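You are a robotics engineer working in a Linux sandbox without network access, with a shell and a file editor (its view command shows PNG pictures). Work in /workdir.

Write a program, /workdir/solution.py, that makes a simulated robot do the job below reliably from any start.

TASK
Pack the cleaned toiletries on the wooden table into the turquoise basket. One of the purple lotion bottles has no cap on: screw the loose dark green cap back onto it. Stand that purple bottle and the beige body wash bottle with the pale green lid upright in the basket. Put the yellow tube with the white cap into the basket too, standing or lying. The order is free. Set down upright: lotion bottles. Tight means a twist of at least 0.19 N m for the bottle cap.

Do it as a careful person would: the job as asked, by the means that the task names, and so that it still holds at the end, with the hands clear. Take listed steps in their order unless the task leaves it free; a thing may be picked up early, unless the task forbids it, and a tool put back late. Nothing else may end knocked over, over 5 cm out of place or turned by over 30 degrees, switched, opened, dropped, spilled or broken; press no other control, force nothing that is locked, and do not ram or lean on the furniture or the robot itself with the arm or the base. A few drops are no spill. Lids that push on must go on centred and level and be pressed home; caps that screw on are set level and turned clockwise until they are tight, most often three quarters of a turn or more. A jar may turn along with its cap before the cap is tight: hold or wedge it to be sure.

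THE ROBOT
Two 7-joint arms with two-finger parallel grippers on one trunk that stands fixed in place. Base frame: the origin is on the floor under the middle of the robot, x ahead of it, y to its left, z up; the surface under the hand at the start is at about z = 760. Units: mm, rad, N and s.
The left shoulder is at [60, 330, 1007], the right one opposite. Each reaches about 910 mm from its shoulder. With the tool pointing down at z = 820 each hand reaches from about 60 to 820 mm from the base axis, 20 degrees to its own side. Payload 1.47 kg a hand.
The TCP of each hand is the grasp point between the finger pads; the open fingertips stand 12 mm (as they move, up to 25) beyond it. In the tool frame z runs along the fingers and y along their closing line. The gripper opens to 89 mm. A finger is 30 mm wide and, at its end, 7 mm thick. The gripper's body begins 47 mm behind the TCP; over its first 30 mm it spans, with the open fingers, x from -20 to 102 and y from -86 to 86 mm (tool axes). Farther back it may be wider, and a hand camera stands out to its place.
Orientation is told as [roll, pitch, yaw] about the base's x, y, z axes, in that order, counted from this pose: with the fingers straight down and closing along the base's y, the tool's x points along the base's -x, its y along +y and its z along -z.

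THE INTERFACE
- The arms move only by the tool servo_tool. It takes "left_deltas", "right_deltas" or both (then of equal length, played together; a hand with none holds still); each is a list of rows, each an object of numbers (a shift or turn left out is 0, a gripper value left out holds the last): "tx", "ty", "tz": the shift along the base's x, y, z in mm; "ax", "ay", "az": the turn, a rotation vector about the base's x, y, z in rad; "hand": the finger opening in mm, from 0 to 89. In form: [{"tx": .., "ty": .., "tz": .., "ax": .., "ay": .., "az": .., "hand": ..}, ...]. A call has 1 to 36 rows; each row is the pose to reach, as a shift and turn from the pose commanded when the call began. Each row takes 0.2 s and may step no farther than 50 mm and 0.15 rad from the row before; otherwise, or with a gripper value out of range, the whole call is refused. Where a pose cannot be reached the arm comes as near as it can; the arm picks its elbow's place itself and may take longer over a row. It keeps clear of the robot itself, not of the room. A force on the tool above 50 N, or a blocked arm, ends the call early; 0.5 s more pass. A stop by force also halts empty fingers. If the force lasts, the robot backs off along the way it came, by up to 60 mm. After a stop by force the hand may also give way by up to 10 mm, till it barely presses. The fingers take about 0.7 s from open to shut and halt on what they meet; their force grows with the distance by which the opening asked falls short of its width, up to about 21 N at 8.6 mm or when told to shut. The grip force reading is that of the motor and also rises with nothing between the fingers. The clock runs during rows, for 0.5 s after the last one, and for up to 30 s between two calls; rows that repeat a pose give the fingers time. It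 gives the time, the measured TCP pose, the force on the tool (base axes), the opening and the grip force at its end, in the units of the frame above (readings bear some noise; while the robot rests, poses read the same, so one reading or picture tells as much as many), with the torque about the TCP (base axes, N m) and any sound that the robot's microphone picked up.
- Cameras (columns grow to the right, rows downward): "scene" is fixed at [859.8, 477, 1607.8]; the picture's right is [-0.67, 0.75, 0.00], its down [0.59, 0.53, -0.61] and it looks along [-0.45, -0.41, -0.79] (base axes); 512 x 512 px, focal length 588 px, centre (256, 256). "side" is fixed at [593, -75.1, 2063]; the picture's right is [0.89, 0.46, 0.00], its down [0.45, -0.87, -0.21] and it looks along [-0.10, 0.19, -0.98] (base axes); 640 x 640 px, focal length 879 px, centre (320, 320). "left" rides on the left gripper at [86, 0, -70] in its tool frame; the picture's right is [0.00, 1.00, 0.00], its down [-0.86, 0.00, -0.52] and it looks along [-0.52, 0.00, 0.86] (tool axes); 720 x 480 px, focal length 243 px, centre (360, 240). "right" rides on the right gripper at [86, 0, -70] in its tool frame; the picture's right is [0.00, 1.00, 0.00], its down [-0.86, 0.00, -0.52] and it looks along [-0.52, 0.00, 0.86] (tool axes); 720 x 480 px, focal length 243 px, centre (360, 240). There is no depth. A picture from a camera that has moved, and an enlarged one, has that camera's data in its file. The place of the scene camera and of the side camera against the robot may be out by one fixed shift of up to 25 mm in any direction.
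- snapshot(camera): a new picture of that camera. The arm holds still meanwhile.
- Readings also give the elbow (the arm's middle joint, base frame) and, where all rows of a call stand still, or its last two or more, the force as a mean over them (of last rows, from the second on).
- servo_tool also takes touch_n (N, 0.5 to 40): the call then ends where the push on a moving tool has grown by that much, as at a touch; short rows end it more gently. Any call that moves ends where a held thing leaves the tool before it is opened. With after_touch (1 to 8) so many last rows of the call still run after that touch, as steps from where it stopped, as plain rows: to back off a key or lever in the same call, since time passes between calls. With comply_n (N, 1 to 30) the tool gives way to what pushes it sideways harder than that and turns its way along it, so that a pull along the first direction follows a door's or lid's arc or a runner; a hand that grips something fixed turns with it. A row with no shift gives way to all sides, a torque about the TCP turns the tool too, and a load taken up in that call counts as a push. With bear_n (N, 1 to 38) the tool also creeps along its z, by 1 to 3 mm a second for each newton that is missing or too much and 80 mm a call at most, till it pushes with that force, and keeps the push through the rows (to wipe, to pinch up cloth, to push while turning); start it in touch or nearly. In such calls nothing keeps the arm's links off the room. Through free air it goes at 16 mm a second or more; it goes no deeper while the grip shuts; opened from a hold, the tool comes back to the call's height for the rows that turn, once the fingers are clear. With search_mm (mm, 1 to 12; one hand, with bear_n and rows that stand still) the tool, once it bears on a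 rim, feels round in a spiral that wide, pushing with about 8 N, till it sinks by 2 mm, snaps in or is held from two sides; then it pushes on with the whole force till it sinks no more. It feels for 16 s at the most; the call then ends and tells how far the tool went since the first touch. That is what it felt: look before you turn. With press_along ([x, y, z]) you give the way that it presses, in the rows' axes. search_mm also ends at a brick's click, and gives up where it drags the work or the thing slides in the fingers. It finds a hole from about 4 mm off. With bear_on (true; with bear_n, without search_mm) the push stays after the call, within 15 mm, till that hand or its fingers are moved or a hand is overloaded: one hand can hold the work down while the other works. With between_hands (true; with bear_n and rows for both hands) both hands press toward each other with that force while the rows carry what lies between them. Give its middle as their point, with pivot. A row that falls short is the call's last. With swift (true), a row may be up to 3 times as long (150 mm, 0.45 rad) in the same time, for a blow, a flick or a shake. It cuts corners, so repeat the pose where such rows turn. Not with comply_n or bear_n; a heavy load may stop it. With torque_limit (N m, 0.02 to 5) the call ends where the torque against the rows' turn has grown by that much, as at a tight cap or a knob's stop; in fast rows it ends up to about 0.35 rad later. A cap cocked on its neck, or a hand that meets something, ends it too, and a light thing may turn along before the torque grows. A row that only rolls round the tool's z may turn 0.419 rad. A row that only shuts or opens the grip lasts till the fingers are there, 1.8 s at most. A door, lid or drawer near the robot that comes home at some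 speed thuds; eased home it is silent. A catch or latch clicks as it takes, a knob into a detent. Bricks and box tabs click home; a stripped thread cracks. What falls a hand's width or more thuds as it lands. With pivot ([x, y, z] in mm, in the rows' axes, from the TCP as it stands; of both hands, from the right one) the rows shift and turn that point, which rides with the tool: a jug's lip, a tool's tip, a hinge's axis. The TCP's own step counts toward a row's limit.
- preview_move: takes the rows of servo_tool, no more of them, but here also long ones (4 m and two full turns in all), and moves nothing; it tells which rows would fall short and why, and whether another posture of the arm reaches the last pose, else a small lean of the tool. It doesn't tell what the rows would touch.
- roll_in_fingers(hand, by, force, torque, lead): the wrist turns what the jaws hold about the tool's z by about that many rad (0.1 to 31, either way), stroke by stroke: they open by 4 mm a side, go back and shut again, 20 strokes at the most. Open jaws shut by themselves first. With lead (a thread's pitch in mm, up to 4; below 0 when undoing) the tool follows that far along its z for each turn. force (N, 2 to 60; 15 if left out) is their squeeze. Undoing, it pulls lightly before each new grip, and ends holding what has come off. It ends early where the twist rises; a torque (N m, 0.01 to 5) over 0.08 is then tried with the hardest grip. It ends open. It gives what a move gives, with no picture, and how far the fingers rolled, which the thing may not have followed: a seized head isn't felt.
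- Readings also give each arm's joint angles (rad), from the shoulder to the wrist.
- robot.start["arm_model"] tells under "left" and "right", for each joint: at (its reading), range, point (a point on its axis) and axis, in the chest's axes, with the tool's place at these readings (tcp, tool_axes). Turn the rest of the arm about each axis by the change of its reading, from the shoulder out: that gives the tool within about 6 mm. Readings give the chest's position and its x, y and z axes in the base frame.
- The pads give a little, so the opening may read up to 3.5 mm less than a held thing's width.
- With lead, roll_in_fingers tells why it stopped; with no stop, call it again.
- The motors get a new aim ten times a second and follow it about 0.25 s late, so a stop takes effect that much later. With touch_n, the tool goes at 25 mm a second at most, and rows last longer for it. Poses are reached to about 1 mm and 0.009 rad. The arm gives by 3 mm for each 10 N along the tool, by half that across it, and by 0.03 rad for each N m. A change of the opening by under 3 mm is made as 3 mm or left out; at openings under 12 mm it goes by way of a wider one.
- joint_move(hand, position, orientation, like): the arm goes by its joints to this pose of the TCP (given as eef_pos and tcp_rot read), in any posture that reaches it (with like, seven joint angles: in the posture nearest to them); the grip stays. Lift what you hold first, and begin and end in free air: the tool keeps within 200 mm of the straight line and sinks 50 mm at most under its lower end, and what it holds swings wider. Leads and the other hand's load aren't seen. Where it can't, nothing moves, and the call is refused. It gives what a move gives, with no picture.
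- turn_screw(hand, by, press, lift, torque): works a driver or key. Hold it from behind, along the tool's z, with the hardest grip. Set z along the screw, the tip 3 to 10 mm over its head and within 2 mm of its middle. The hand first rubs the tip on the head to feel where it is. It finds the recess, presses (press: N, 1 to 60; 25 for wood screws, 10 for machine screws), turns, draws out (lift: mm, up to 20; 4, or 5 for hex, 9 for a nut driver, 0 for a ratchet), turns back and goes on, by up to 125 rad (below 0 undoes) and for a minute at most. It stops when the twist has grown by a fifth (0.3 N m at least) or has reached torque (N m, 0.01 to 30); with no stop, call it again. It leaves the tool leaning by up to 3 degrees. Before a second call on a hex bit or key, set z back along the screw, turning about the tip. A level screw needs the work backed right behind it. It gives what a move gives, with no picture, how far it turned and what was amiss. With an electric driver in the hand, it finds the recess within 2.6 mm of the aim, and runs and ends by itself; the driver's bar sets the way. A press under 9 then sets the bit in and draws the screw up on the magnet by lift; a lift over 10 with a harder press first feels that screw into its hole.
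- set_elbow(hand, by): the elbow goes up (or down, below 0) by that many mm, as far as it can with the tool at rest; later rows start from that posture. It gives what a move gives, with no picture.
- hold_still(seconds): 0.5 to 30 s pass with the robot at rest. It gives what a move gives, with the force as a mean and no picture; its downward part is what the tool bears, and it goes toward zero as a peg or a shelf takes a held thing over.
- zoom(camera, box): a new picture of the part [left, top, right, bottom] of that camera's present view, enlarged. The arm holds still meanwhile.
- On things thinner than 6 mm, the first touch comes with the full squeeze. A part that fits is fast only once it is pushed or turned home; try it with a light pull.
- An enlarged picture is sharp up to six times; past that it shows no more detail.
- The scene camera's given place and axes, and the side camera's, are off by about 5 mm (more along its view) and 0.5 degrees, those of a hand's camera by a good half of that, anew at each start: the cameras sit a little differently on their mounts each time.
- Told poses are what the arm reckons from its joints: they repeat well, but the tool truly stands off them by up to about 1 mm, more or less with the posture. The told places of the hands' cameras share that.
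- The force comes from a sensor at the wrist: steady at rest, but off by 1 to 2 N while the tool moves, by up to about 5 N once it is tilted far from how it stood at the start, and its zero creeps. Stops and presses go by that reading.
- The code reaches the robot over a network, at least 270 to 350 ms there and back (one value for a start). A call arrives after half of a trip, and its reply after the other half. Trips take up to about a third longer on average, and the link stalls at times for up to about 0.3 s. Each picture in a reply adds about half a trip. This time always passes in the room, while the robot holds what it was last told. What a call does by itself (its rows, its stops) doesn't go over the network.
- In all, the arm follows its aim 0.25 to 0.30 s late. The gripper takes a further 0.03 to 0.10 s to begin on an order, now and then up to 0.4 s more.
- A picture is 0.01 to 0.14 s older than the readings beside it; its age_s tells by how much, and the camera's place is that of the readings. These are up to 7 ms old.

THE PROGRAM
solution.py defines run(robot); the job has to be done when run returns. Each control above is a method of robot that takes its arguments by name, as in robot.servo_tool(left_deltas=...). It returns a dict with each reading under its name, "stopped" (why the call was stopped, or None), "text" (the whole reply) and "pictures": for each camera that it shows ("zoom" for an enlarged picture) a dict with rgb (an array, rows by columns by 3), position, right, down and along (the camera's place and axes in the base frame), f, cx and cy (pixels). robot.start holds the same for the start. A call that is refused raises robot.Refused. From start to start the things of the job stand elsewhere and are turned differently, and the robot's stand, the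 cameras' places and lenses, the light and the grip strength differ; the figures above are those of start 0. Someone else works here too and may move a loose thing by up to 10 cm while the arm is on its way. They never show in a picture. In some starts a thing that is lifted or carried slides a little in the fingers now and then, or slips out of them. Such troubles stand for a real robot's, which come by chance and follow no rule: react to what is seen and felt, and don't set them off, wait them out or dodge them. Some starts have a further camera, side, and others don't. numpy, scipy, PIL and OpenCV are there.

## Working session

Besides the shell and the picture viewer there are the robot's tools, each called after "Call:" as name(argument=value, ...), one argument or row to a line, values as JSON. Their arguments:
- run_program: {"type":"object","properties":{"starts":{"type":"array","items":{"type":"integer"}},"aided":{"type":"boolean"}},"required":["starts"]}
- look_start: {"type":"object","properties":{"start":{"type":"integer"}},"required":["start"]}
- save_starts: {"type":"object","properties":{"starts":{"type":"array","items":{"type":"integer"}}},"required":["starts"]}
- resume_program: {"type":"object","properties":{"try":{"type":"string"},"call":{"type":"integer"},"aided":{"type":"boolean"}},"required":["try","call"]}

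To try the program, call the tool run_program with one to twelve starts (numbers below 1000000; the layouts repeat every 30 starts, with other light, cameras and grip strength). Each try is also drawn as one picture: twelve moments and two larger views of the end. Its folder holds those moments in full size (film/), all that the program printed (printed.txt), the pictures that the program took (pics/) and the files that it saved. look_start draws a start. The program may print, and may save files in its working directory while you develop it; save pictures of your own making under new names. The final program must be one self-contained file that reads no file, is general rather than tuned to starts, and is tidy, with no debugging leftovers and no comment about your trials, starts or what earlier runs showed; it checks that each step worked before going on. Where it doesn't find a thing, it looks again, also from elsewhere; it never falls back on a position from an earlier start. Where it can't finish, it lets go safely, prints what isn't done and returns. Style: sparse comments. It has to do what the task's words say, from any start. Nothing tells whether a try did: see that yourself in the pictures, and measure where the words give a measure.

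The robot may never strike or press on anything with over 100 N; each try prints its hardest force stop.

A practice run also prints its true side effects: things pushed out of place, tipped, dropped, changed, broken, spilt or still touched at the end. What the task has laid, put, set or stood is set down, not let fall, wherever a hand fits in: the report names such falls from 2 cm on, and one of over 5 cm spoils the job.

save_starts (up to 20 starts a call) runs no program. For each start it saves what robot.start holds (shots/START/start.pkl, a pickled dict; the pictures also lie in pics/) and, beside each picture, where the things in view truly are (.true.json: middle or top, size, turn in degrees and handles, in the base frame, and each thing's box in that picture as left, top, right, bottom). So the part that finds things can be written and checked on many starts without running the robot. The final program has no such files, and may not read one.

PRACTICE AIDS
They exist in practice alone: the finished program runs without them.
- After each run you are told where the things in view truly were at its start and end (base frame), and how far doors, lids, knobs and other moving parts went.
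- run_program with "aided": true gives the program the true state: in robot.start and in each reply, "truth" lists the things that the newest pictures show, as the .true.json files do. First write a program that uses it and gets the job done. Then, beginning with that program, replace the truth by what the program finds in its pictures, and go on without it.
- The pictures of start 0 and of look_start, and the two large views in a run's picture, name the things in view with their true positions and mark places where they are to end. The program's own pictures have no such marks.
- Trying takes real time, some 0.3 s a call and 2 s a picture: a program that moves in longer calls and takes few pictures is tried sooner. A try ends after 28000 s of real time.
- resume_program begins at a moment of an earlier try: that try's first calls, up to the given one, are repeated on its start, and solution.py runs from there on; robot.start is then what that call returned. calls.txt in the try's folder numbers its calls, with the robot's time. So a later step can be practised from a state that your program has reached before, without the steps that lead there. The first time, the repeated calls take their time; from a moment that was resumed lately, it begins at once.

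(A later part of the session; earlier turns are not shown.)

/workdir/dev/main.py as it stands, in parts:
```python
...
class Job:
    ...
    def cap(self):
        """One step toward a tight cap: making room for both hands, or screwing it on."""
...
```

Call:
run_program(
  starts=[4021,4052,4083,4114,4145,4177,4208,4240,4272,4303],
)

```text
start 4021: the program ran to its end; ended at 417 s after 198 calls; force stops 0; side effects: none; picture: runs/033_start4021/film.png
truly, at the start (base frame, mm): slim lotion bottle middle [619.0, -48.0, 840.0], turned -3.0 degrees; basket top [659.0, 327.0, 764.0], turned -137.0 degrees; body wash bottle middle [422.0, -117.0, 821.0], turned 86.0 degrees; sun lotion tube middle [815.0, -231.0, 774.0], turned 29.0 degrees; plastic basket middle [659.0, 327.0, 800.0], turned -137.0 degrees; body wash bottle lid middle [422.0, -117.0, 889.0], turned to -0.0 degrees (shut 0.0, open 150.0); bottle cap middle [490.0, -100.0, 775.0], turned -90.0 degrees; wipes pack flap middle [527.0, -353.0, 797.0], turned to -0.0 degrees (shut 0.0, open 176.0); wet wipe middle [528.0, -358.0, 783.0], its own corners [[608.0, -292.0, 783.0], [430.0, -322.0, 783.0], [437.0, -359.0, 784.0], [614.0, -329.0, 784.0]], 66% lying open; wipes pack middle [527.0, -354.0, 778.0], turned -170.0 degrees
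truly, at the end (base frame, mm): slim lotion bottle middle [636.0, 262.0, 843.0], turned 27.0 degrees; basket top [660.0, 327.0, 764.0], turned -137.0 degrees; body wash bottle middle [682.0, 389.0, 824.0], turned -170.0 degrees; sun lotion tube middle [662.0, 328.0, 777.0], turned 103.0 degrees; plastic basket middle [660.0, 327.0, 800.0], turned -137.0 degrees; wipes pack flap middle [527.0, -353.0, 797.0], turned to -0.0 degrees (shut 0.0, open 176.0); bottle cap middle [636.0, 262.0, 923.0], turned 174.0 degrees; wet wipe middle [528.0, -358.0, 783.0], its own corners [[608.0, -292.0, 783.0], [430.0, -322.0, 783.0], [437.0, -359.0, 784.0], [614.0, -329.0, 784.0]], 66% lying open; wipes pack middle [527.0, -354.0, 778.0], turned -170.0 degrees; body wash bottle lid middle [682.0, 389.0, 892.0], turned to -0.0 degrees (shut 0.0, open 150.0)
truly, parts that move: body wash bottle lid turns from 0 (shut) to 150 (open) degrees: -0 at the start, -0 to -0 on the way, -0 at the end; wipes pack flap turns from 0 (shut) to 176 (open) degrees: -0 at the start, -0 to -0 on the way, -0 at the end; shampoo bottle lid turns from 0 (shut) to 150 (open) degrees: -0 at the start, -0 to -0 on the way, -0 at the end
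All is packed, and the cap is tight.

start 4052: the program ran to its end; ended at 379 s after 187 calls; force stops 0; side effects: none; picture: runs/033_start4052/film.png
truly, at the start (base frame, mm): slim lotion bottle middle [738.0, -123.0, 840.0], turned 176.0 degrees; basket top [811.0, 278.0, 764.0], turned 110.0 degrees; body wash bottle middle [443.0, 170.0, 821.0], turned -53.0 degrees; sun lotion tube middle [750.0, -287.0, 774.0], turned -22.0 degrees; plastic basket middle [811.0, 278.0, 800.0], turned 110.0 degrees; body wash bottle lid middle [443.0, 170.0, 889.0], turned to -0.0 degrees (shut 0.0, open 150.0); bottle cap middle [540.0, -150.0, 775.0], turned -90.0 degrees; wipes pack flap middle [577.0, -403.0, 797.0], turned to -0.0 degrees (shut 0.0, open 176.0); wet wipe middle [578.0, -408.0, 783.0], its own corners [[658.0, -342.0, 783.0], [480.0, -372.0, 783.0], [487.0, -409.0, 784.0], [664.0, -379.0, 784.0]], 66% lying open; wipes pack middle [577.0, -404.0, 778.0], turned -170.0 degrees; tube cap middle [726.0, -344.0, 780.0], turned -22.0 degrees
truly, at the end (base frame, mm): slim lotion bottle middle [816.0, 215.0, 843.0], turned -27.0 degrees; basket top [811.0, 278.0, 764.0], turned 110.0 degrees; body wash bottle middle [801.0, 347.0, 824.0], turned -7.0 degrees; sun lotion tube middle [801.0, 283.0, 777.0], turned 66.0 degrees; plastic basket middle [811.0, 278.0, 800.0], turned 110.0 degrees; wipes pack flap middle [577.0, -403.0, 797.0], turned to -0.0 degrees (shut 0.0, open 176.0); wet wipe middle [578.0, -408.0, 783.0], its own corners [[658.0, -342.0, 783.0], [480.0, -372.0, 783.0], [487.0, -409.0, 784.0], [664.0, -379.0, 784.0]], 66% lying open; wipes pack middle [577.0, -404.0, 778.0], turned -170.0 degrees
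truly, parts that move: body wash bottle lid turns from 0 (shut) to 150 (open) degrees: -0 at the start, -0 to -0 on the way, -0 at the end; wipes pack flap turns from 0 (shut) to 176 (open) degrees: -0 at the start, -0 to -0 on the way, -0 at the end; shampoo bottle lid turns from 0 (shut) to 150 (open) degrees: -0 at the start, -0 to -0 on the way, -0 at the end; soap pump slides from 0 (shut) to 13 (open) mm: -0 at the start, -0 to -0 on the way, -0 at the end; spray bottle trigger turns from 0 (shut) to 20 (open) degrees: -0 at the start, -0 to -0 on the way, -0 at the end
All is packed, and the cap is tight.

start 4083: the program ran to its end; ended at 604 s after 282 calls; force stops 0; side effects: none; picture: runs/033_start4083/film.png
truly, at the start (base frame, mm): slim lotion bottle middle [665.0, 18.0, 840.0], turned 39.0 degrees; basket top [761.0, 240.0, 764.0], turned -117.0 degrees; body wash bottle middle [441.0, -5.0, 821.0], turned 151.0 degrees; sun lotion tube middle [757.0, -51.0, 774.0], turned -7.0 degrees; plastic basket middle [761.0, 240.0, 800.0], turned -117.0 degrees; body wash bottle lid middle [441.0, -5.0, 889.0], turned to -0.0 degrees (shut 0.0, open 150.0); bottle cap middle [540.0, -100.0, 775.0], turned -90.0 degrees
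truly, at the end (base frame, mm): slim lotion bottle middle [746.0, 172.0, 843.0], turned -177.0 degrees; basket top [761.0, 240.0, 764.0], turned -117.0 degrees; body wash bottle middle [762.0, 306.0, 824.0], turned -145.0 degrees; sun lotion tube middle [783.0, 256.0, 777.0], turned 121.0 degrees; plastic basket middle [761.0, 240.0, 800.0], turned -117.0 degrees; wipes pack flap middle [577.0, -353.0, 797.0], turned to -0.0 degrees (shut 0.0, open 176.0); wet wipe middle [578.0, -358.0, 783.0], its own corners [[658.0, -292.0, 783.0], [480.0, -322.0, 783.0], [487.0, -359.0, 784.0], [664.0, -329.0, 784.0]], 66% lying open; wipes pack middle [577.0, -353.0, 778.0], turned -170.0 degrees
truly, parts that move: body wash bottle lid turns from 0 (shut) to 150 (open) degrees: -0 at the start, -0 to -0 on the way, -0 at the end; wipes pack flap turns from 0 (shut) to 176 (open) degrees: -0 at the start, -0 to -0 on the way, -0 at the end; shampoo bottle lid turns from 0 (shut) to 150 (open) degrees: -0 at the start, -0 to -0 on the way, -0 at the end; soap pump slides from 0 (shut) to 13 (open) mm: -0 at the start, -0 to -0 on the way, -0 at the end
Looking again: the tube slipped out of the fingers
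Looking again: the tube slipped out of the fingers
Looking again: the tube slipped out of the fingers
All is packed, and the cap is tight.

start 4114: the program ran to its end; ended at 661 s after 281 calls; force stops 0; side effects: none; picture: runs/033_start4114/film.png
truly, at the start (base frame, mm): slim lotion bottle middle [762.0, 5.0, 840.0], turned 57.0 degrees; basket top [799.0, 235.0, 764.0], turned 178.0 degrees; body wash bottle middle [486.0, -11.0, 821.0], turned 153.0 degrees; sun lotion tube middle [697.0, -154.0, 774.0], turned 51.0 degrees; plastic basket middle [799.0, 235.0, 800.0], turned 178.0 degrees; body wash bottle lid middle [486.0, -11.0, 889.0], turned to -0.0 degrees (shut 0.0, open 150.0); bottle cap middle [540.0, -200.0, 775.0], turned -90.0 degrees; wipes pack flap middle [577.0, -453.0, 797.0], turned to -0.0 degrees (shut 0.0, open 176.0); wet wipe middle [578.0, -458.0, 783.0], its own corners [[658.0, -392.0, 783.0], [480.0, -422.0, 783.0], [487.0, -459.0, 784.0], [664.0, -429.0, 784.0]], 66% lying open; wipes pack middle [577.0, -454.0, 778.0], turned -170.0 degrees; tube cap middle [745.0, -193.0, 780.0], turned 51.0 degrees
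truly, at the end (base frame, mm): slim lotion bottle middle [568.0, -30.0, 840.0], turned 101.0 degrees; basket top [799.0, 235.0, 764.0], turned 178.0 degrees; body wash bottle middle [737.0, 206.0, 824.0], turned 152.0 degrees; sun lotion tube middle [807.0, 228.0, 777.0], turned 59.0 degrees; plastic basket middle [799.0, 235.0, 800.0], turned 178.0 degrees; wipes pack flap middle [577.0, -453.0, 797.0], turned to -0.0 degrees (shut 0.0, open 176.0); wet wipe middle [578.0, -458.0, 783.0], its own corners [[658.0, -392.0, 783.0], [480.0, -422.0, 783.0], [487.0, -459.0, 784.0], [664.0, -429.0, 784.0]], 66% lying open; wipes pack middle [577.0, -454.0, 778.0], turned -170.0 degrees
truly, parts that move: body wash bottle lid turns from 0 (shut) to 150 (open) degrees: -0 at the start, -0 to -0 on the way, -0 at the end; wipes pack flap turns from 0 (shut) to 176 (open) degrees: -0 at the start, -0 to -0 on the way, -0 at the end; shampoo bottle lid turns from 0 (shut) to 150 (open) degrees: -0 at the start, -0 to -0 on the way, -0 at the end; soap pump slides from 0 (shut) to 13 (open) mm: -0 at the start, -0 to -0 on the way, -0 at the end
Looking again: the wash slid in the fingers
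Looking again: the cap slipped out of the fingers
Looking again: the cap slipped out of the fingers
Looking again: the cap did not go onto the neck
Not done: cap, bottle

start 4145: the program ran to its end; ended at 344 s after 160 calls; force stops 0; side effects: none; picture: runs/033_start4145/film.png
truly, at the start (base frame, mm): slim lotion bottle middle [588.0, 34.0, 840.0], turned 173.0 degrees; basket top [665.0, 224.0, 764.0], turned -145.0 degrees; body wash bottle middle [585.0, -179.0, 821.0], turned 155.0 degrees; sun lotion tube middle [795.0, -216.0, 774.0], turned 143.0 degrees; plastic basket middle [665.0, 224.0, 800.0], turned -145.0 degrees; body wash bottle lid middle [585.0, -179.0, 889.0], turned to -0.0 degrees (shut 0.0, open 150.0); bottle cap middle [490.0, -200.0, 775.0], turned -90.0 degrees; wipes pack flap middle [527.0, -453.0, 797.0], turned to -0.0 degrees (shut 0.0, open 176.0); wet wipe middle [528.0, -458.0, 783.0], its own corners [[608.0, -392.0, 783.0], [430.0, -422.0, 783.0], [437.0, -459.0, 784.0], [614.0, -429.0, 784.0]], 66% lying open; wipes pack middle [527.0, -454.0, 778.0], turned -170.0 degrees
truly, at the end (base frame, mm): slim lotion bottle middle [715.0, 272.0, 843.0], turned -134.0 degrees; basket top [665.0, 224.0, 764.0], turned -145.0 degrees; body wash bottle middle [696.0, 201.0, 824.0], turned -145.0 degrees; sun lotion tube middle [635.0, 208.0, 777.0], turned 155.0 degrees; plastic basket middle [665.0, 224.0, 800.0], turned -145.0 degrees; wipes pack flap middle [527.0, -453.0, 797.0], turned to -0.0 degrees (shut 0.0, open 176.0); wet wipe middle [528.0, -458.0, 783.0], its own corners [[608.0, -392.0, 783.0], [430.0, -422.0, 783.0], [437.0, -459.0, 784.0], [614.0, -429.0, 784.0]], 66%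 lying open; wipes pack middle [527.0, -454.0, 778.0], turned -170.0 degrees
truly, parts that move: body wash bottle lid turns from 0 (shut) to 150 (open) degrees: -0 at the start, -0 to -0 on the way, -0 at the end; wipes pack flap turns from 0 (shut) to 176 (open) degrees: -0 at the start, -0 to -0 on the way, -0 at the end; shampoo bottle lid turns from 0 (shut) to 150 (open) degrees: -0 at the start, -0 to -0 on the way, -0 at the end
All is packed, and the cap is tight.

start 4177: the program ran to its end; ended at 414 s after 192 calls; force stops 0; side effects: none; picture: runs/033_start4177/film.png
truly, at the start (base frame, mm): slim lotion bottle middle [680.0, 136.0, 840.0], turned 164.0 degrees; basket top [807.0, 378.0, 764.0], turned 94.0 degrees; body wash bottle middle [384.0, -56.0, 821.0], turned -175.0 degrees; sun lotion tube middle [746.0, -189.0, 774.0], turned 8.0 degrees; plastic basket middle [807.0, 378.0, 800.0], turned 94.0 degrees; body wash bottle lid middle [384.0, -56.0, 889.0], turned to -0.0 degrees (shut 0.0, open 150.0); bottle cap middle [540.0, -100.0, 775.0], turned -90.0 degrees; wipes pack flap middle [577.0, -353.0, 797.0], turned to -0.0 degrees (shut 0.0, open 176.0); wet wipe middle [578.0, -358.0, 783.0], its own corners [[658.0, -292.0, 783.0], [480.0, -322.0, 783.0], [487.0, -359.0, 784.0], [664.0, -329.0, 784.0]], 66% lying open; wipes pack middle [577.0, -353.0, 778.0], turned -170.0 degrees
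truly, at the end (base frame, mm): slim lotion bottle middle [818.0, 435.0, 843.0], turned 142.0 degrees; basket top [807.0, 378.0, 764.0], turned 94.0 degrees; body wash bottle middle [796.0, 307.0, 824.0], turned 173.0 degrees; sun lotion tube middle [800.0, 378.0, 777.0], turned 50.0 degrees; plastic basket middle [807.0, 378.0, 800.0], turned 94.0 degrees; wipes pack flap middle [577.0, -353.0, 797.0], turned to -0.0 degrees (shut 0.0, open 176.0); wet wipe middle [578.0, -358.0, 783.0], its own corners [[658.0, -292.0, 783.0], [480.0, -322.0, 783.0], [487.0, -359.0, 784.0], [664.0, -329.0, 784.0]], 66% lying open; wipes pack middle [577.0, -353.0, 778.0], turned -170.0 degrees
truly, parts that move: body wash bottle lid turns from 0 (shut) to 150 (open) degrees: -0 at the start, -0 to -0 on the way, -0 at the end; wipes pack flap turns from 0 (shut) to 176 (open) degrees: -0 at the start, -0 to -0 on the way, -0 at the end; shampoo bottle lid turns from 0 (shut) to 150 (open) degrees: -0 at the start, -0 to -0 on the way, -0 at the end; soap pump slides from 0 (shut) to 13 (open) mm: -0 at the start, -0 to -0 on the way, -0 at the end
All is packed, and the cap is tight.

start 4208: the program ran to its end; ended at 332 s after 156 calls; force stops 0; side effects: none; picture: runs/033_start4208/film.png
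truly, at the start (base frame, mm): slim lotion bottle middle [710.0, 147.0, 840.0], turned 135.0 degrees; basket top [733.0, 362.0, 764.0], turned 1.0 degrees; body wash bottle middle [444.0, 218.0, 821.0], turned -111.0 degrees; sun lotion tube middle [633.0, 95.0, 774.0], turned 164.0 degrees; plastic basket middle [733.0, 362.0, 800.0], turned 1.0 degrees; body wash bottle lid middle [444.0, 218.0, 889.0], turned to -0.0 degrees (shut 0.0, open 150.0); bottle cap middle [540.0, -100.0, 775.0], turned -90.0 degrees; tube cap middle [649.0, 155.0, 780.0], turned 164.0 degrees
truly, at the end (base frame, mm): slim lotion bottle middle [789.0, 400.0, 843.0], turned -179.0 degrees; basket top [734.0, 362.0, 764.0], turned 1.0 degrees; body wash bottle middle [677.0, 330.0, 824.0], turned -19.0 degrees; sun lotion tube middle [735.0, 362.0, 777.0], turned -121.0 degrees; plastic basket middle [734.0, 362.0, 800.0], turned 1.0 degrees; wipes pack flap middle [577.0, -353.0, 797.0], turned to -0.0 degrees (shut 0.0, open 176.0); body wash bottle lid middle [677.0, 330.0, 892.0], turned to -0.0 degrees (shut 0.0, open 150.0); wet wipe middle [578.0, -358.0, 783.0], its own corners [[658.0, -292.0, 783.0], [480.0, -322.0, 783.0], [487.0, -359.0, 784.0], [664.0, -329.0, 784.0]], 66% lying open; wipes pack middle [577.0, -354.0, 778.0], turned -170.0 degrees
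truly, parts that move: body wash bottle lid turns from 0 (shut) to 150 (open) degrees: -0 at the start, -0 to -0 on the way, -0 at the end; wipes pack flap turns from 0 (shut) to 176 (open) degrees: -0 at the start, -0 to -0 on the way, -0 at the end; shampoo bottle lid turns from 0 (shut) to 150 (open) degrees: -0 at the start, -0 to -0 on the way, -0 at the end; soap pump slides from 0 (shut) to 13 (open) mm: -0 at the start, -0 to -0 on the way, -0 at the end
All is packed, and the cap is tight.

start 4240: the program ran to its end; ended at 333 s after 161 calls; force stops 0; side effects: none; picture: runs/033_start4240/film.png
truly, at the start (base frame, mm): slim lotion bottle middle [621.0, 0.0, 840.0], turned -153.0 degrees; basket top [665.0, 310.0, 764.0], turned 43.0 degrees; body wash bottle middle [668.0, -129.0, 821.0], turned -16.0 degrees; sun lotion tube middle [789.0, 62.0, 774.0], turned -110.0 degrees; plastic basket middle [665.0, 310.0, 800.0], turned 43.0 degrees; body wash bottle lid middle [668.0, -129.0, 889.0], turned to -0.0 degrees (shut 0.0, open 150.0); bottle cap middle [540.0, -150.0, 775.0], turned -90.0 degrees
truly, at the end (base frame, mm): slim lotion bottle middle [691.0, 370.0, 843.0], turned 24.0 degrees; basket top [665.0, 310.0, 764.0], turned 43.0 degrees; body wash bottle middle [639.0, 247.0, 824.0], turned 31.0 degrees; sun lotion tube middle [691.0, 315.0, 777.0], turned -77.0 degrees; plastic basket middle [665.0, 310.0, 800.0], turned 43.0 degrees; wipes pack flap middle [577.0, -403.0, 797.0], turned to -0.0 degrees (shut 0.0, open 176.0); bottle cap middle [691.0, 370.0, 923.0], turned -1.0 degrees; body wash bottle lid middle [639.0, 247.0, 892.0], turned to -0.0 degrees (shut 0.0, open 150.0); wet wipe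 middle [578.0, -408.0, 783.0], its own corners [[658.0, -342.0, 783.0], [480.0, -372.0, 783.0], [487.0, -409.0, 784.0], [664.0, -379.0, 784.0]], 66% lying open; wipes pack middle [577.0, -404.0, 778.0], turned -170.0 degrees
truly, parts that move: body wash bottle lid turns from 0 (shut) to 150 (open) degrees: -0 at the start, -0 to -0 on the way, -0 at the end; wipes pack flap turns from 0 (shut) to 176 (open) degrees: -0 at the start, -0 to -0 on the way, -0 at the end; shampoo bottle lid turns from 0 (shut) to 150 (open) degrees: -0 at the start, -0 to -0 on the way, -0 at the end
All is packed, and the cap is tight.

start 4272: the program ran to its end; ended at 422 s after 206 calls; force stops 0; side effects: none; picture: runs/033_start4272/film.png
truly, at the start (base frame, mm): slim lotion bottle middle [724.0, -116.0, 840.0], turned -123.0 degrees; basket top [727.0, 190.0, 764.0], turned -155.0 degrees; body wash bottle middle [468.0, -97.0, 821.0], turned -17.0 degrees; sun lotion tube middle [873.0, -136.0, 774.0], turned 99.0 degrees; plastic basket middle [727.0, 190.0, 800.0], turned -155.0 degrees; body wash bottle lid middle [468.0, -97.0, 889.0], turned to -0.0 degrees (shut 0.0, open 150.0); bottle cap middle [590.0, -200.0, 775.0], turned -90.0 degrees
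truly, at the end (base frame, mm): slim lotion bottle middle [685.0, 138.0, 843.0], turned 7.0 degrees; basket top [727.0, 190.0, 764.0], turned -155.0 degrees; body wash bottle middle [765.0, 247.0, 824.0], turned 30.0 degrees; sun lotion tube middle [724.0, 192.0, 777.0], turned 87.0 degrees; plastic basket middle [727.0, 190.0, 800.0], turned -155.0 degrees; wipes pack flap middle [627.0, -453.0, 797.0], turned to -0.0 degrees (shut 0.0, open 176.0)
truly, parts that move: body wash bottle lid turns from 0 (shut) to 150 (open) degrees: -0 at the start, -0 to -0 on the way, -0 at the end; wipes pack flap turns from 0 (shut) to 176 (open) degrees: -0 at the start, -0 to -0 on the way, -0 at the end; shampoo bottle lid turns from 0 (shut) to 150 (open) degrees: -0 at the start, -0 to -0 on the way, -0 at the end
All is packed, and the cap is tight.

start 4303: the program ran to its end; ended at 368 s after 182 calls; force stops 0; side effects: none; picture: runs/033_start4303/film.png
truly, at the start (base frame, mm): slim lotion bottle middle [857.0, -168.0, 840.0], turned 65.0 degrees; basket top [746.0, 186.0, 764.0], turned -152.0 degrees; body wash bottle middle [502.0, -107.0, 821.0], turned 66.0 degrees; sun lotion tube middle [807.0, -156.0, 774.0], turned 146.0 degrees; plastic basket middle [746.0, 186.0, 800.0], turned -152.0 degrees; body wash bottle lid middle [502.0, -107.0, 889.0], turned to -0.0 degrees (shut 0.0, open 150.0); bottle cap middle [590.0, -150.0, 775.0], turned -90.0 degrees; wipes pack flap middle [627.0, -403.0, 797.0], turned to -0.0 degrees (shut 0.0, open 176.0); wet wipe middle [628.0, -408.0, 783.0], its own corners [[708.0, -342.0, 783.0], [530.0, -372.0, 783.0], [537.0, -409.0, 784.0], [714.0, -379.0, 784.0]], 66% lying open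; wipes pack middle [627.0, -404.0, 778.0], turned -170.0 degrees
truly, at the end (base frame, mm): slim lotion bottle middle [755.0, 148.0, 843.0], turned 29.0 degrees; basket top [746.0, 186.0, 764.0], turned -152.0 degrees; body wash bottle middle [803.0, 236.0, 824.0], turned 115.0 degrees; sun lotion tube middle [711.0, 180.0, 777.0], turned 132.0 degrees; plastic basket middle [746.0, 186.0, 800.0], turned -152.0 degrees; wipes pack flap middle [627.0, -403.0, 797.0], turned to -0.0 degrees (shut 0.0, open 176.0)
truly, parts that move: body wash bottle lid turns from 0 (shut) to 150 (open) degrees: -0 at the start, -0 to -0 on the way, -0 at the end; wipes pack flap turns from 0 (shut) to 176 (open) degrees: -0 at the start, -0 to -0 on the way, -0 at the end; shampoo bottle lid turns from 0 (shut) to 150 (open) degrees: -0 at the start, -0 to -0 on the way, -0 at the end
All is packed, and the cap is tight.
```

```bash
cd /workdir && sed -n '100,281p' runs/033_start4114/calls.txt | awk '{printf "%s:%s:%s ", $1,$2,substr($4,1,5)} END{print ""}'; ls runs/033_start4114/pics/*.png | xargs -n1 basename | tr '\n' ' '; cat dev/sh.sh
```

```text
100:205.8:servo 101:209.5:joint 102:209.9:snaps 103:212.7:servo 104:213.1:snaps 105:218.6:servo 106:218.9:snaps 107:221.0:servo 108:222.7:servo 109:223.0:previ 110:224.8:servo 111:225.2:snaps 112:225.8:previ 113:227.6:servo 114:227.9:snaps 115:228.6:previ 116:230.1:servo 117:230.5:snaps 118:231.9:servo 119:236.3:servo 120:237.8:servo 121:241.8:servo 122:242.1:snaps 123:245.4:joint 124:246.9:servo 125:251.3:joint 126:251.6:snaps 127:254.0:servo 128:254.3:snaps 129:260.0:servo 130:260.3:snaps 131:262.2:servo 132:263.9:servo 133:267.6:joint 134:268.0:snaps 135:270.9:servo 136:271.2:snaps 137:274.6:servo 138:275.0:snaps 139:277.0:servo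 140:278.5:servo 141:278.8:previ 142:280.4:servo 143:281.9:servo 144:284.7:servo 145:287.6:joint 146:289.1:servo 147:292.4:servo 148:296.3:joint 149:298.0:servo 150:299.6:servo 151:303.1:joint 152:303.4:snaps 153:307.5:joint 154:307.9:snaps 155:312.7:joint 156:313.0:snaps 157:316.2:joint 158:316.5:snaps 159:319.9:joint 160:320.2:snaps 161:325.1:joint 162:325.5:snaps 163:335.5:servo 164:336.9:servo 165:341.6:joint 166:341.9:snaps 167:344.3:servo 168:344.6:snaps 169:350.4:servo 170:350.8:snaps 171:352.7:servo 172:354.4:servo 173:357.4:joint 174:357.7:snaps 175:360.6:servo 176:361.0:snaps 177:364.4:servo 178:364.8:snaps 179:366.7:servo 180:368.3:servo 181:370.1:servo 182:373.2:servo 183:375.9:joint 184:377.5:servo 185:380.8:servo 186:384.6:joint 187:386.3:servo 188:388.0:servo 189:391.5:joint 190:391.9:snaps 191:396.1:joint 192:396.4:snaps 193:401.2:joint 194:401.6:snaps 195:404.8:joint 196:405.1:snaps 197:408.4:joint 198:408.7:snaps 199:413.6:joint 200:413.9:snaps 201:425.4:servo 202:429.6:joint 203:429.9:snaps 204:432.2:servo 205:432.6:snaps 206:438.4:servo 207:438.8:snaps 208:440.7:servo 209:442.7:servo 210:445.4:joint 211:445.8:snaps 212:448.8:servo 213:449.2:snaps 214:452.6:servo 215:452.9:snaps 216:454.8:servo 217:456.3:servo 218:456.7:previ 219:459.1:servo 220:459.4:previ 221:462.0:servo 222:462.3:previ 223:464.1:servo 224:465.6:servo 225:470.7:servo 226:488.3:servo 227:489.8:servo 228:491.2:servo 229:496.3:servo 230:513.8:servo 231:515.5:servo 232:516.8:servo 233:521.9:servo 234:539.4:servo 235:541.0:servo 236:543.1:servo 237:544.6:servo 238:546.5:servo 239:549.2:joint 240:550.7:servo 241:554.0:servo 242:558.0:joint 243:559.5:servo 244:561.2:servo 245:563.8:joint 246:564.2:snaps 247:567.7:joint 248:568.0:snaps 249:572.9:joint 250:573.2:snaps 251:576.5:joint 252:576.9:snaps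 253:580.2:joint 254:580.6:snaps 255:585.5:joint 256:585.9:snaps 257:599.1:joint 258:599.6:snaps 259:602.8:joint 260:603.2:snaps 261:606.4:joint 262:606.8:snaps 263:610.1:joint 264:610.6:snaps 265:613.8:joint 266:614.1:snaps 267:617.5:joint 268:617.8:snaps 269:640.1:joint 270:640.4:snaps 271:643.7:joint 272:644.0:snaps 273:647.7:joint 274:648.0:snaps 275:652.8:joint 276:653.2:snaps 277:656.5:joint 278:656.9:snaps 279:660.5:joint 280:660.9:snaps 
000_left.png 000_right.png 000_scene.png 000_side.png 005_left.png 008_left.png 011_left.png 013_right.png 016_right.png 019_right.png 023_left.png 026_left.png 028_left.png 035_left.png 038_left.png 042_left.png 045_left.png 049_left.png 056_left.png 059_left.png 062_left.png 065_left.png 071_left.png 083_left.png 085_left.png 088_left.png 091_right.png 093_right.png 096_right.png 100_left.png 102_left.png 105_left.png 110_left.png 114_left.png 117_left.png 123_left.png 128_right.png 130_right.png 133_right.png 138_right.png 141_right.png 145_right.png 150_right.png 155_right.png 157_right.png 160_right.png 164_right.png 166_right.png 169_right.png 184_left.png 187_left.png 189_left.png 191_right.png 193_right.png 196_right.png 201_right.png 204_right.png 206_right.png 210_right.png 212_right.png 215_right.png 228_left.png 230_left.png 232_left.png 234_right.png 237_right.png 239_right.png 243_right.png 245_right.png 247_right.png 251_right.png 253_right.png 256_right.png 290_left.png 292_left.png 295_left.png 297_right.png 299_right.png 301_right.png 303_left.png 305_left.png 308_left.png 310_right.png 312_right.png 314_right.png 317_left.png 319_left.png 321_left.png 323_right.png 325_right.png 327_right.png #!/bin/sh
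# compact view of a log
sed -e 's/ *\["\(left\|right\) joints allow[^]]*\]"\]//' -e 's/stopped in row [0-9]* (\(left\|right\) hand): the force on the tool changed by.*/TOUCH/' -e 's/ M \[[^]]*\]//' -e 's/ off \[\[.*//' runs/$1/log.txt | cut -c1-${2:-190}
```

View /workdir/runs/033_start4114/film.png

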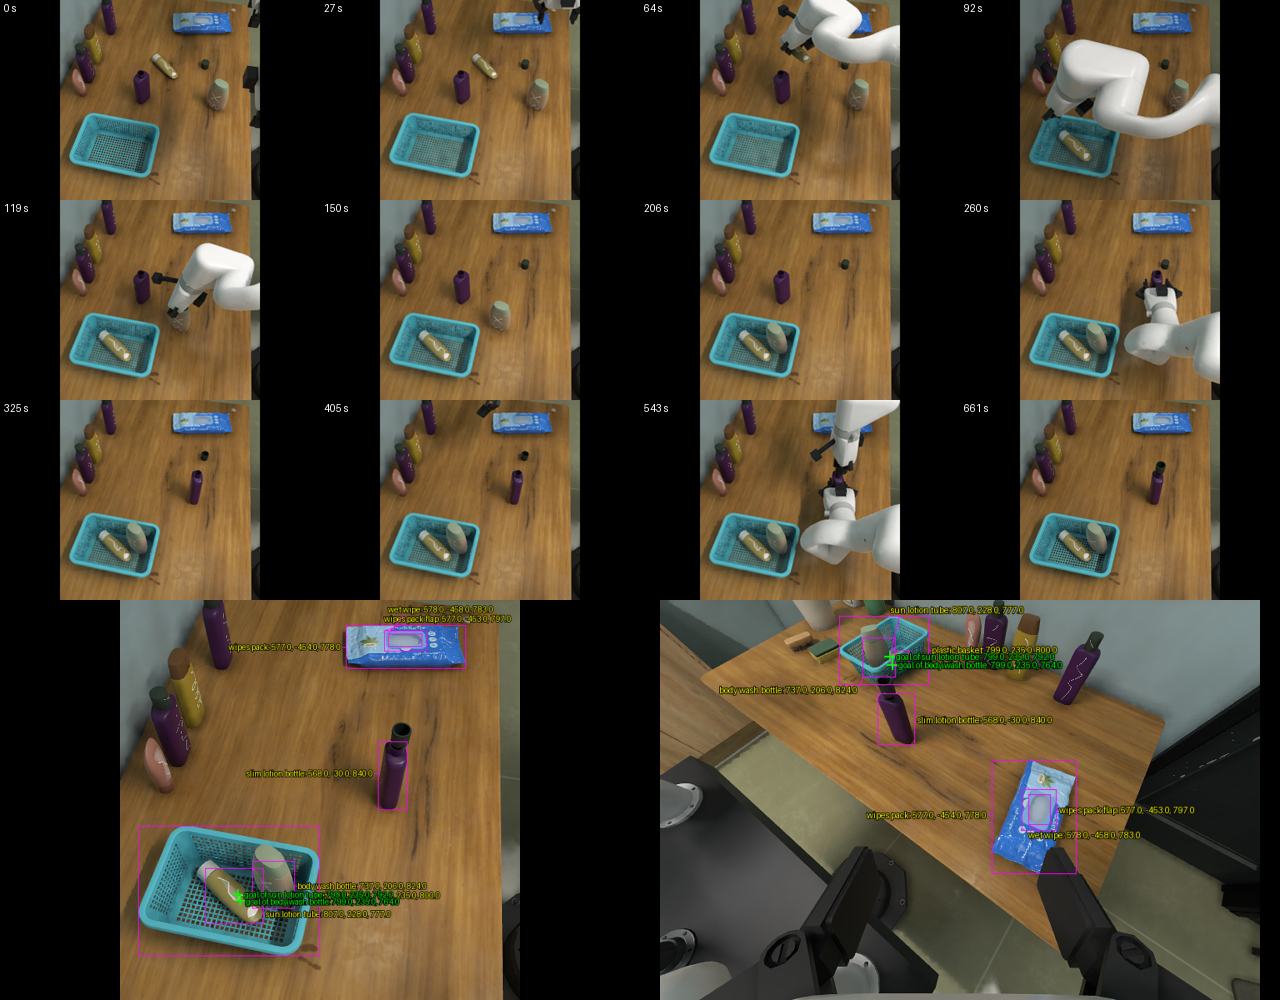

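```bash
cd /workdir && python - <<'E'
import cv2,numpy as np
d='runs/033_start4114/pics/'
ims=[]
for n in ['164','166','169','210','212','215','251','253','256']:
    im=cv2.imread(d+n+'_right.png')[170:410,240:480]; im=cv2.resize(im,(400,400),interpolation=cv2.INTER_CUBIC)
    im=np.clip(im*1.5,0,255).astype(np.uint8); cv2.putText(im,n,(5,22),0,0.8,(255,255,255),2); ims.append(im)
cv2.imwrite('view/cap.png',np.vstack([np.hstack(ims[k:k+3]) for k in (0,3,6)]))
E
```

```text
(no output)
```

View /workdir/view/cap.png

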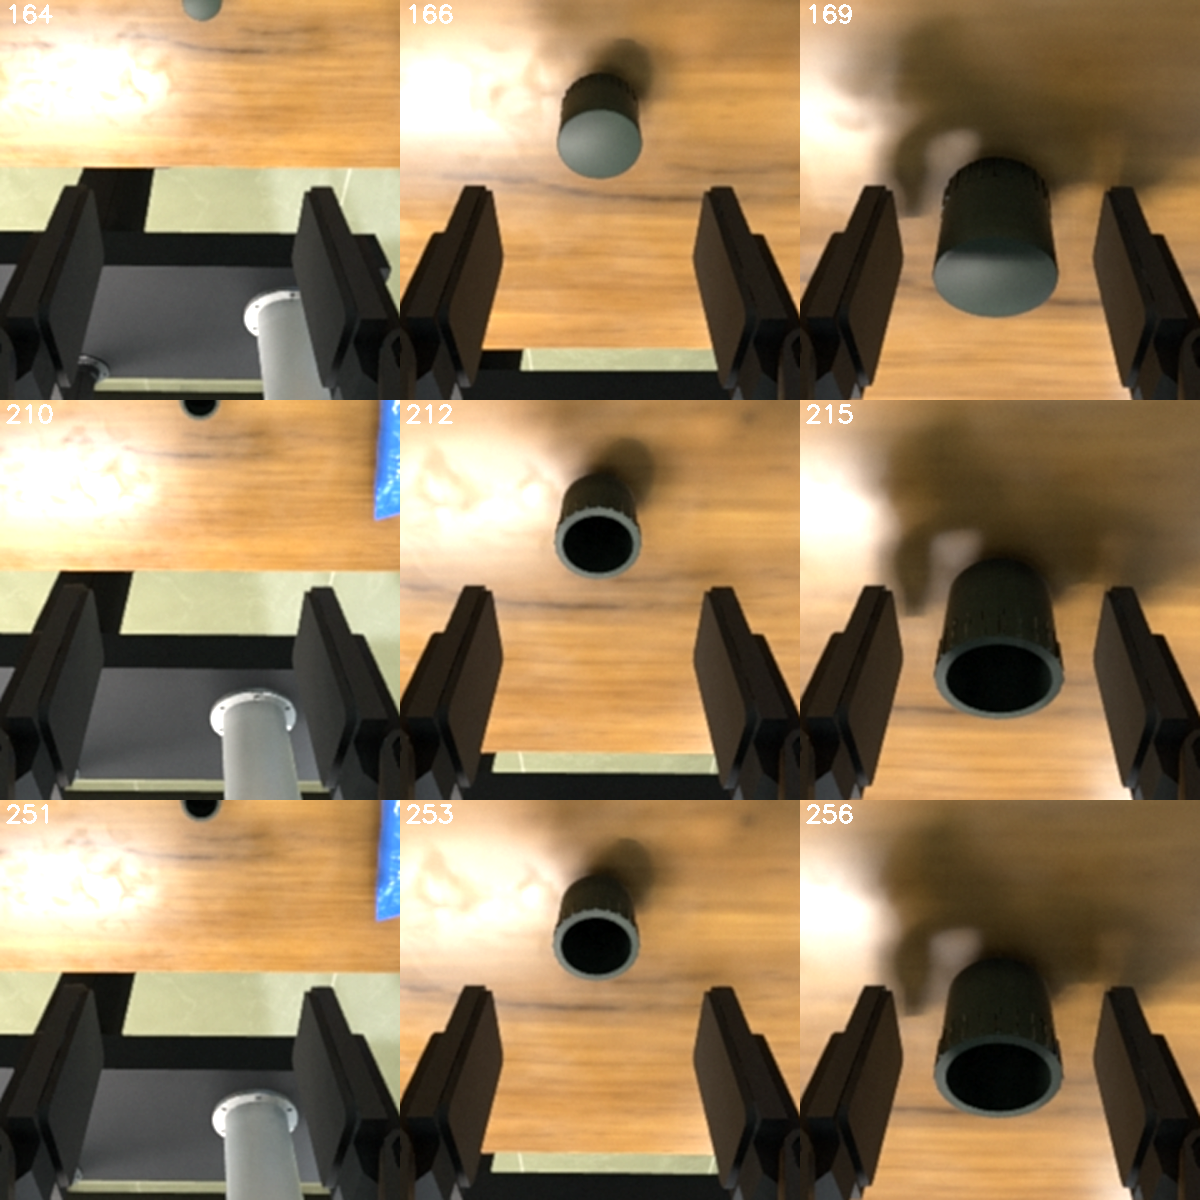

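```bash
cd /workdir && sed -n 1,290p src/p3_plan.py
```

```text
# ---------------------------------------------------------------- planning

Thing = namedtuple('Thing', 'kind place')
# take, hold: the tool pose in the frame of the thing as it is found and as it is put down; firm: fit for lifting
Grasp = namedtuple('Grasp', 'take hold width opening firm cost')
Pick = namedtuple('Pick', 'hand grasp pose column cost')
Plan = namedtuple('Plan', 'pick place path retreat cost')
RELEASE = 11.0
# by how much a thing may slide down in the fingers without the opening telling
SAG = {'open': 40.0, 'capped': 40.0, 'wash': 40.0, 'tube': 20.0, 'cap': 16.0}
HOLDER, CAPPER = HANDS
HOLD_HEIGHT, HOLD_OPENING = 102.0, 68.0
TOE, GYRATION = 7.0, 45.0


def points_of(kind):
    return np.concatenate([points for _, points in SHAPES[kind].parts])


def hull_of(kind):
    return points_of(kind)[::2]


def combined(a, b):
    return np.hypot(np.maximum(a, 0), np.maximum(b, 0)) + np.minimum(np.maximum(a, b), 0)


def box_gap(x, y, a, b, corner):
    return combined(abs(x) - a + corner, abs(y) - b + corner) - corner


def thing_gap(kind, place, points):
    """The points' distance from a thing, taken as solid down to the table."""
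    x, y, z = np.moveaxis(((points - place[..., None, :3]) @ rot_z(place[..., 3])).astype(np.float32), -1, 0)
    if kind == 'basket':
        outside = box_gap(x, y, 131, 92, 28)
        wall = 12 + 0.2 * np.clip(RIM - z, 0, RIM)
        return combined(np.maximum(outside, -wall - outside), z - RIM)
    return np.min([combined(box_gap(x - at, y, a, b, corner), z - top)
                   for at, a, b, corner, top in SHAPES[kind].posts], 0)


def in_batches(function, rows):
    """The function of all rows, taken a few at a time to spare memory."""
    return np.concatenate([function(batch) for batch in np.array_split(rows, len(rows) // 48 + 1)])


def pose_at(place, local):
    shift = (rot_z(place[..., 3]) @ local[..., :3, None])[..., 0]
    heading = place[..., 3:] + local[..., 3:4]
    return np.concatenate([place[..., :3] + shift, heading, local[..., 4:] + 0 * heading], -1)


def place_under(pose, local):
    yaw = pose[3] - local[3]
    return np.r_[pose[:3] - rot_z(yaw) @ local[:3], yaw]


def local_pose(place, pose):
    return np.r_[(pose[:3] - place[:3]) @ rot_z(place[3]), pose[3] - place[3], pose[4]]


def load_points(kind, grasp):
    return (hull_of(kind) - grasp.hold[:3]) @ tool_axes(grasp.hold)


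def penalty(value, least, plenty):
    return np.where(value < least, np.inf, 8 * (np.maximum(plenty - value, 0) / (plenty - least)) ** 2)


def seated(kind, along, heading, tilt, opening, lowest=0.0):
    """The lowest pose at which the open hand sits over this part of a thing without touching it."""
    back = 8 * np.sin(tilt)
    pose = np.array([along - back * np.cos(heading), -back * np.sin(heading), 0, heading, tilt])
    centres, radii = hand_at(pose, 40)
    pose[2] = max(lowest, (np.where(radii < 8, 3.5, 12) + radii - centres[:, 2]).max())
    centres, radii = hand_at(raised(pose, np.arange(0, 80.0)), opening)
    palm = hand_balls(opening)[:, 2] < -40
    clear = (thing_gap(kind, np.zeros(4), centres) - radii)[:, palm].min(1) > 9
    return raised(pose, np.append(clear, True).argmax())


def grasps_of(kind):
    found = []
    if kind == 'cap':
        for heading, opening in product(rad(np.arange(0, 360, 30)), (58, 46)):
            pose = np.array([0, 0, 32, heading, 0])
            found.append(Grasp(pose, pose, 32, opening, True, 2 * (opening < 50)))
    elif kind != upright(kind):
        _, middle, half = SHAPES[kind].posts[0][:3]
        for (heading, sense), tilt, along in product(((0, 1), (np.pi, -1)), rad([-15, 0, 15, 30, 45, 60]), (0, 20, 40)):
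            take = seated(kind, along, heading, -sense * tilt, 89)
            hold = np.array([AXIS_LYING - take[2], 0, middle + take[0], heading, sense * (np.pi / 2 - tilt)])
            cost = 6 * (tilt - 0.7) ** 2 + abs(along - 20) / 20
            found.append(Grasp(take, hold, 2 * half - 2, min(2 * half + 20, 89), True, cost))
    elif kind == 'tube':
        for heading, tilt in product((0, np.pi), rad(np.arange(-60, 61, 12))):
            for (along, cost), opening in product(((14, 0), (-2, 1), (30, 2), (-16, 3)), (66, 54)):
                pose = seated(kind, along, heading, tilt, opening)
                found.append(Grasp(pose, pose, 42, opening, True, cost + 2 * (opening < 60) + 2 * tilt ** 2))
        for (along, width), heading, tilt, skew in product(((-22, 41), (45, 36)), (0, np.pi), range(-60, 61, 12),
                                                           (0, -0.17, 0.17)):
            pose = seated(kind, along, heading + skew, rad(tilt), 70)
            found.append(Grasp(pose, pose, width, 58 + 45 * abs(skew), False, 10 + 12 * abs(skew)))
        for tail, tilt in product((-18, -22, -26, -29, -32), (48, 56, 63)):
            pose = seated(kind, tail - tilt / 5.3, 0, rad(tilt), 58)
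            found.append(Grasp(pose, pose, 40, 58, False, 10 + (tail + 18) ** 2 / 15))
    else:
        sides = [(0, 39, 0), (np.pi, 39, 0)] + [(turn, 61, 4) for turn in rad([90, 270]) if kind != 'wash']
        for (heading, width, cost), tilt, spare in product(sides, rad(np.arange(-45, 46, 15)), (26, 14)):
            pose = seated(kind, 0, heading, tilt, width + spare, 100)
            cost += 2 * (spare < 20) + 2 * tilt ** 2 + max(pose[2] - 110, 0) / 6
            found.append(Grasp(pose, pose, width, width + spare, True, cost))
    highest = max(points_of(kind)[:, 2].max() - 45, 6 if kind == 'tube' else 10)
    return [grasp for grasp in found if grasp.take[2] - tip_depth(grasp.take[4]) <= highest]


def tip_depth(tilt):
    """How far the lowest corner of the shut fingers lies under the TCP."""
    return 24.5 * np.cos(tilt) + 15 * abs(np.sin(tilt))


def pushed(kind, place, foot, ways):
    """The places that a lying thing passes as the fingertips, a row of discs, go along each way."""
    places, passed = np.tile(place, (len(ways), 1)), []
    for share in np.linspace(0, 1, 31)[1:]:
        at = foot[thing_gap(kind, places, foot + share * ways[:, None]).argmin(1)] + share * ways
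        gap, along_x, along_y = thing_gap(kind, places, at[:, None] + [[0, 0, 0], [1, 0, 0], [0, 1, 0]]).T
        normal = np.arctan2(gap - along_y, gap - along_x)
        force = normal + np.clip(wrap(np.arctan2(ways[:, 1], ways[:, 0]) - normal), -0.45, 0.45)
        x, y, _ = (at - places[:, :3]).T / GYRATION
        lever = x * np.sin(force) - y * np.cos(force)
        give = np.maximum(TOE - gap, 0) / (1 + lever ** 2)
        places = places + (give * [np.cos(force), np.sin(force), 0 * give, lever / GYRATION]).T
        passed.append(places)
    return np.stack(passed[9::10], 1)


def height_needed(pose, opening):
    centres, radii = hand_at(pose, opening)
    return TABLE + TALLEST + 70 - (centres[:, 2] - radii).min()


def way_up(hand, pose, opening):
    """Poses from this one up to free air, drawn in where the arm is too short to go straight up."""
    height = max(height_needed(pose, opening), 20)
    inward = -np.r_[np.cos(azimuth(hand, pose)), np.sin(azimuth(hand, pose)), 0, 0, 0]
    options = (raised(pose, np.linspace(0, height, int(height / 12) + 2))[:, None]
               + np.arange(0, 240, 3)[:, None] * inward)
    fits = reach_left(hand, options) >= min(reach_left(hand, pose), 18) - 0.01
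    return options[np.arange(len(options)), fits.argmax(1)]


def swept(plan, kind):
    """Balls that cover what the arm and its load pass through in a plan."""
    hand, grasp, pose = plan.pick[:3]
    balls = [arm_balls(hand, easy_posture(hand, pose))]
    for at in (pose, *plan.path[::4], plan.path[-1]):
        load = from_tool(at, load_points(kind, grasp)[::5])
        balls += [np.column_stack(hand_at(at, grasp.opening))[::2], np.c_[load, np.full(len(load), 6)]]
    balls = np.concatenate(balls)
    balls = balls[balls[:, 2] - balls[:, 3] < TABLE + TALLEST]
    return balls[:, :3], balls[:, 3]


def shift_between(old, new):
    """How far a thing has moved, with its turn counted at about half its length."""
    shape = SHAPES[old.kind]
    turn = wrap(new.place[3] - old.place[3], shape.period) if shape.period else 0
    return np.hypot(*(new.place - old.place)[:2]) + abs(turn) * shape.parts[0][1][:, 0].max() / 2


def spread(xs, ys, yaws, z):
    return np.stack(np.meshgrid(xs, ys, z, yaws, indexing='ij'), -1).reshape(-1, 4).astype(float)


class Scene:
    """Where everything is, and the motions that keep clear of it."""

    def __init__(self):
        self.things = {}
        self.table = self.edge = self.clutter = self.heights = None
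        self.least = 6.0
        self.busy_arm = ()
        self.grasps = {}
        self.missed = {hand: [] for hand in HANDS}  # poses that the hand set out for and did not reach

    def set_room(self, table, heights):
        self.table, self.heights = table, heights
        self.edge = ndimage.distance_transform_edt(table) * CELL
        layers = [(top, CELL * np.where(heights < top, ndimage.distance_transform_edt(heights < top) - 1,
                                        -ndimage.distance_transform_edt(heights >= top)))
                  for top in np.unique(heights[heights > 0])]
        self.clutter = np.array([np.min([np.full(table.shape, 300)]
                                        + [combined(flat, z - top) for top, flat in layers], 0)
                                 for z in range(0, 300, 6)], np.float32)

    def gap(self, points, radii=0.0, without=()):
        """The least distance of each set of balls from everything on the table."""
        level = np.clip((points[..., 2] - TABLE) // 6, 0, len(self.clutter) - 1).astype(int)
        gaps = self.clutter[(level, *cells(points))]
        for name, thing in self.things.items():
            if name not in without:
                gaps = np.minimum(gaps, thing_gap(thing.kind, thing.place, points))
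        for ball in self.busy_arm:
            gaps = np.minimum(gaps, np.linalg.norm(points - ball[:3], axis=-1) - ball[3])
        return (gaps - radii).min(-1)

    def arm_gap(self, hand, pose, without):
        joints = easy_posture(hand, pose)
        if joints is None:
            return -np.inf
        balls = arm_balls(hand, joints)[3:]
        return min(self.gap(balls[:, :3], balls[:, 3], without), (balls[:, 2] - balls[:, 3]).min() - TABLE)

    def grasps_of(self, kind):
        if kind not in self.grasps:
            self.grasps[kind] = grasps_of(kind)
        return self.grasps[kind]

    def over_basket(self, places):
        if 'basket' not in self.things:
            return False
        basket = self.things['basket'].place
        x, y, _ = ((places[..., :3] - basket[:3]) @ rot_z(basket[3])).T
        return box_gap(x, y, 112, 73, 10) < 0

    def standing(self, name, place):
        return np.r_[place[:2], TABLE + BASKET_FLOOR * (name != 'basket' and self.over_basket(place)), place[3]]

    def is_free(self, name, place):
        outline = from_place(place, hull_of(upright(self.things[name].kind)))
        return self.gap(outline, 0, (name,)) > 2 and self.edge[cells(outline)].min() > 10

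    def setbacks(self, hand, poses):
        """How often the hand has failed to get to about these poses."""
        return sum((np.hypot(*(poses - pose)[..., :2].T) < 60) & (abs(wrap(poses - pose)[..., 3:]) < [0.4, 0.1]).all(-1)
                   for pose in self.missed[hand])

    def hand_cost(self, hand, poses, openings, without, most_twist=2.6):
        """How awkward or tight these poses are; infinite where the hand cannot be."""
        turned = abs(twist(hand, poses))
        cost = (penalty(reach_left(hand, poses), self.least / 2 - 0.5, 45) + 12 * self.setbacks(hand, poses)
                + np.where(turned > most_twist, np.inf, 0.35 * turned ** 2))
        some = np.isfinite(cost)
        if some.any():
            gaps = np.min([self.gap(*hand_at(poses[some], opening), without) for opening in openings], 0)
            cost[some] += penalty(gaps, self.least, self.least + 12)
        return cost

    def column(self, hand, pose, opening, without):
        """The way from a pose up to free air, or None if it is not clear."""
        way = way_up(hand, pose, opening)
        if reach_left(hand, way).min() < 0 or self.gap(*hand_at(way, opening), without).min() < min(self.least, 3):
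            return None
        return way if min(self.arm_gap(hand, way[k], without) for k in (0, len(way) // 2, -1)) > self.least else None

    def carry(self, hand, start, end, kind, grasp, without):
        """The lowest way that takes a held thing from start to end, or None."""
        load = load_points(kind, grasp)
        turn = twist(hand, end) - twist(hand, start)
        length = np.hypot(*(end - start)[:2]) + 100 * abs(turn) + 150 * abs(end[4] - start[4])
        t = np.linspace(0, 1, int(length / 12) + 2)
        way = start + t[:, None] * (end - start)
        way[:, 3] = azimuth(hand, way) + twist(hand, start) + t * turn
        way[:, 3] += start[3] - way[0, 3]

        def room(poses):
            held = from_tool(poses, load)
            gaps = np.minimum(self.gap(held, 0, without), self.gap(*hand_at(poses, grasp.width), without))
            return gaps, held[..., 2].min(-1) - TABLE

        ends = room(way[[0, -1]])[0] - 1
        needed = np.minimum(np.minimum(ends[0] + 0.1 * t * length, ends[1] + 0.1 * (1 - t) * length), self.least + 12)
        lifts = np.arange(20.0, 250, 14)
        gaps, above = room(raised(way[:, None], lifts))
        clear = (gaps >= needed[:, None]) & (above >= 11)
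        if not clear.any(1).all():
            return None
        lift = ndimage.maximum_filter1d(lifts[clear.argmax(1)], 5, mode='nearest')
        lift = np.minimum(np.maximum.accumulate(lift), np.maximum.accumulate(lift[::-1])[::-1])
        for share in (1, 0.5) if self.least > 5 else (1, 0.5, 0):
            path = raised(way, lift + share * SAG[kind] * np.where(lift > lifts[0], 1, 0.3))
            if reach_left(hand, path).min() >= 3:
                clear = min(self.arm_gap(hand, pose, without) for pose in path[::4]) >= self.least
                return path if clear and (self.least < 5 or is_smooth(hand, path)) else None
        return None

    def picks(self, name, without=(), hands=HANDS, firm=True, most=14):
        """The best ways for either hand to take a thing."""
```

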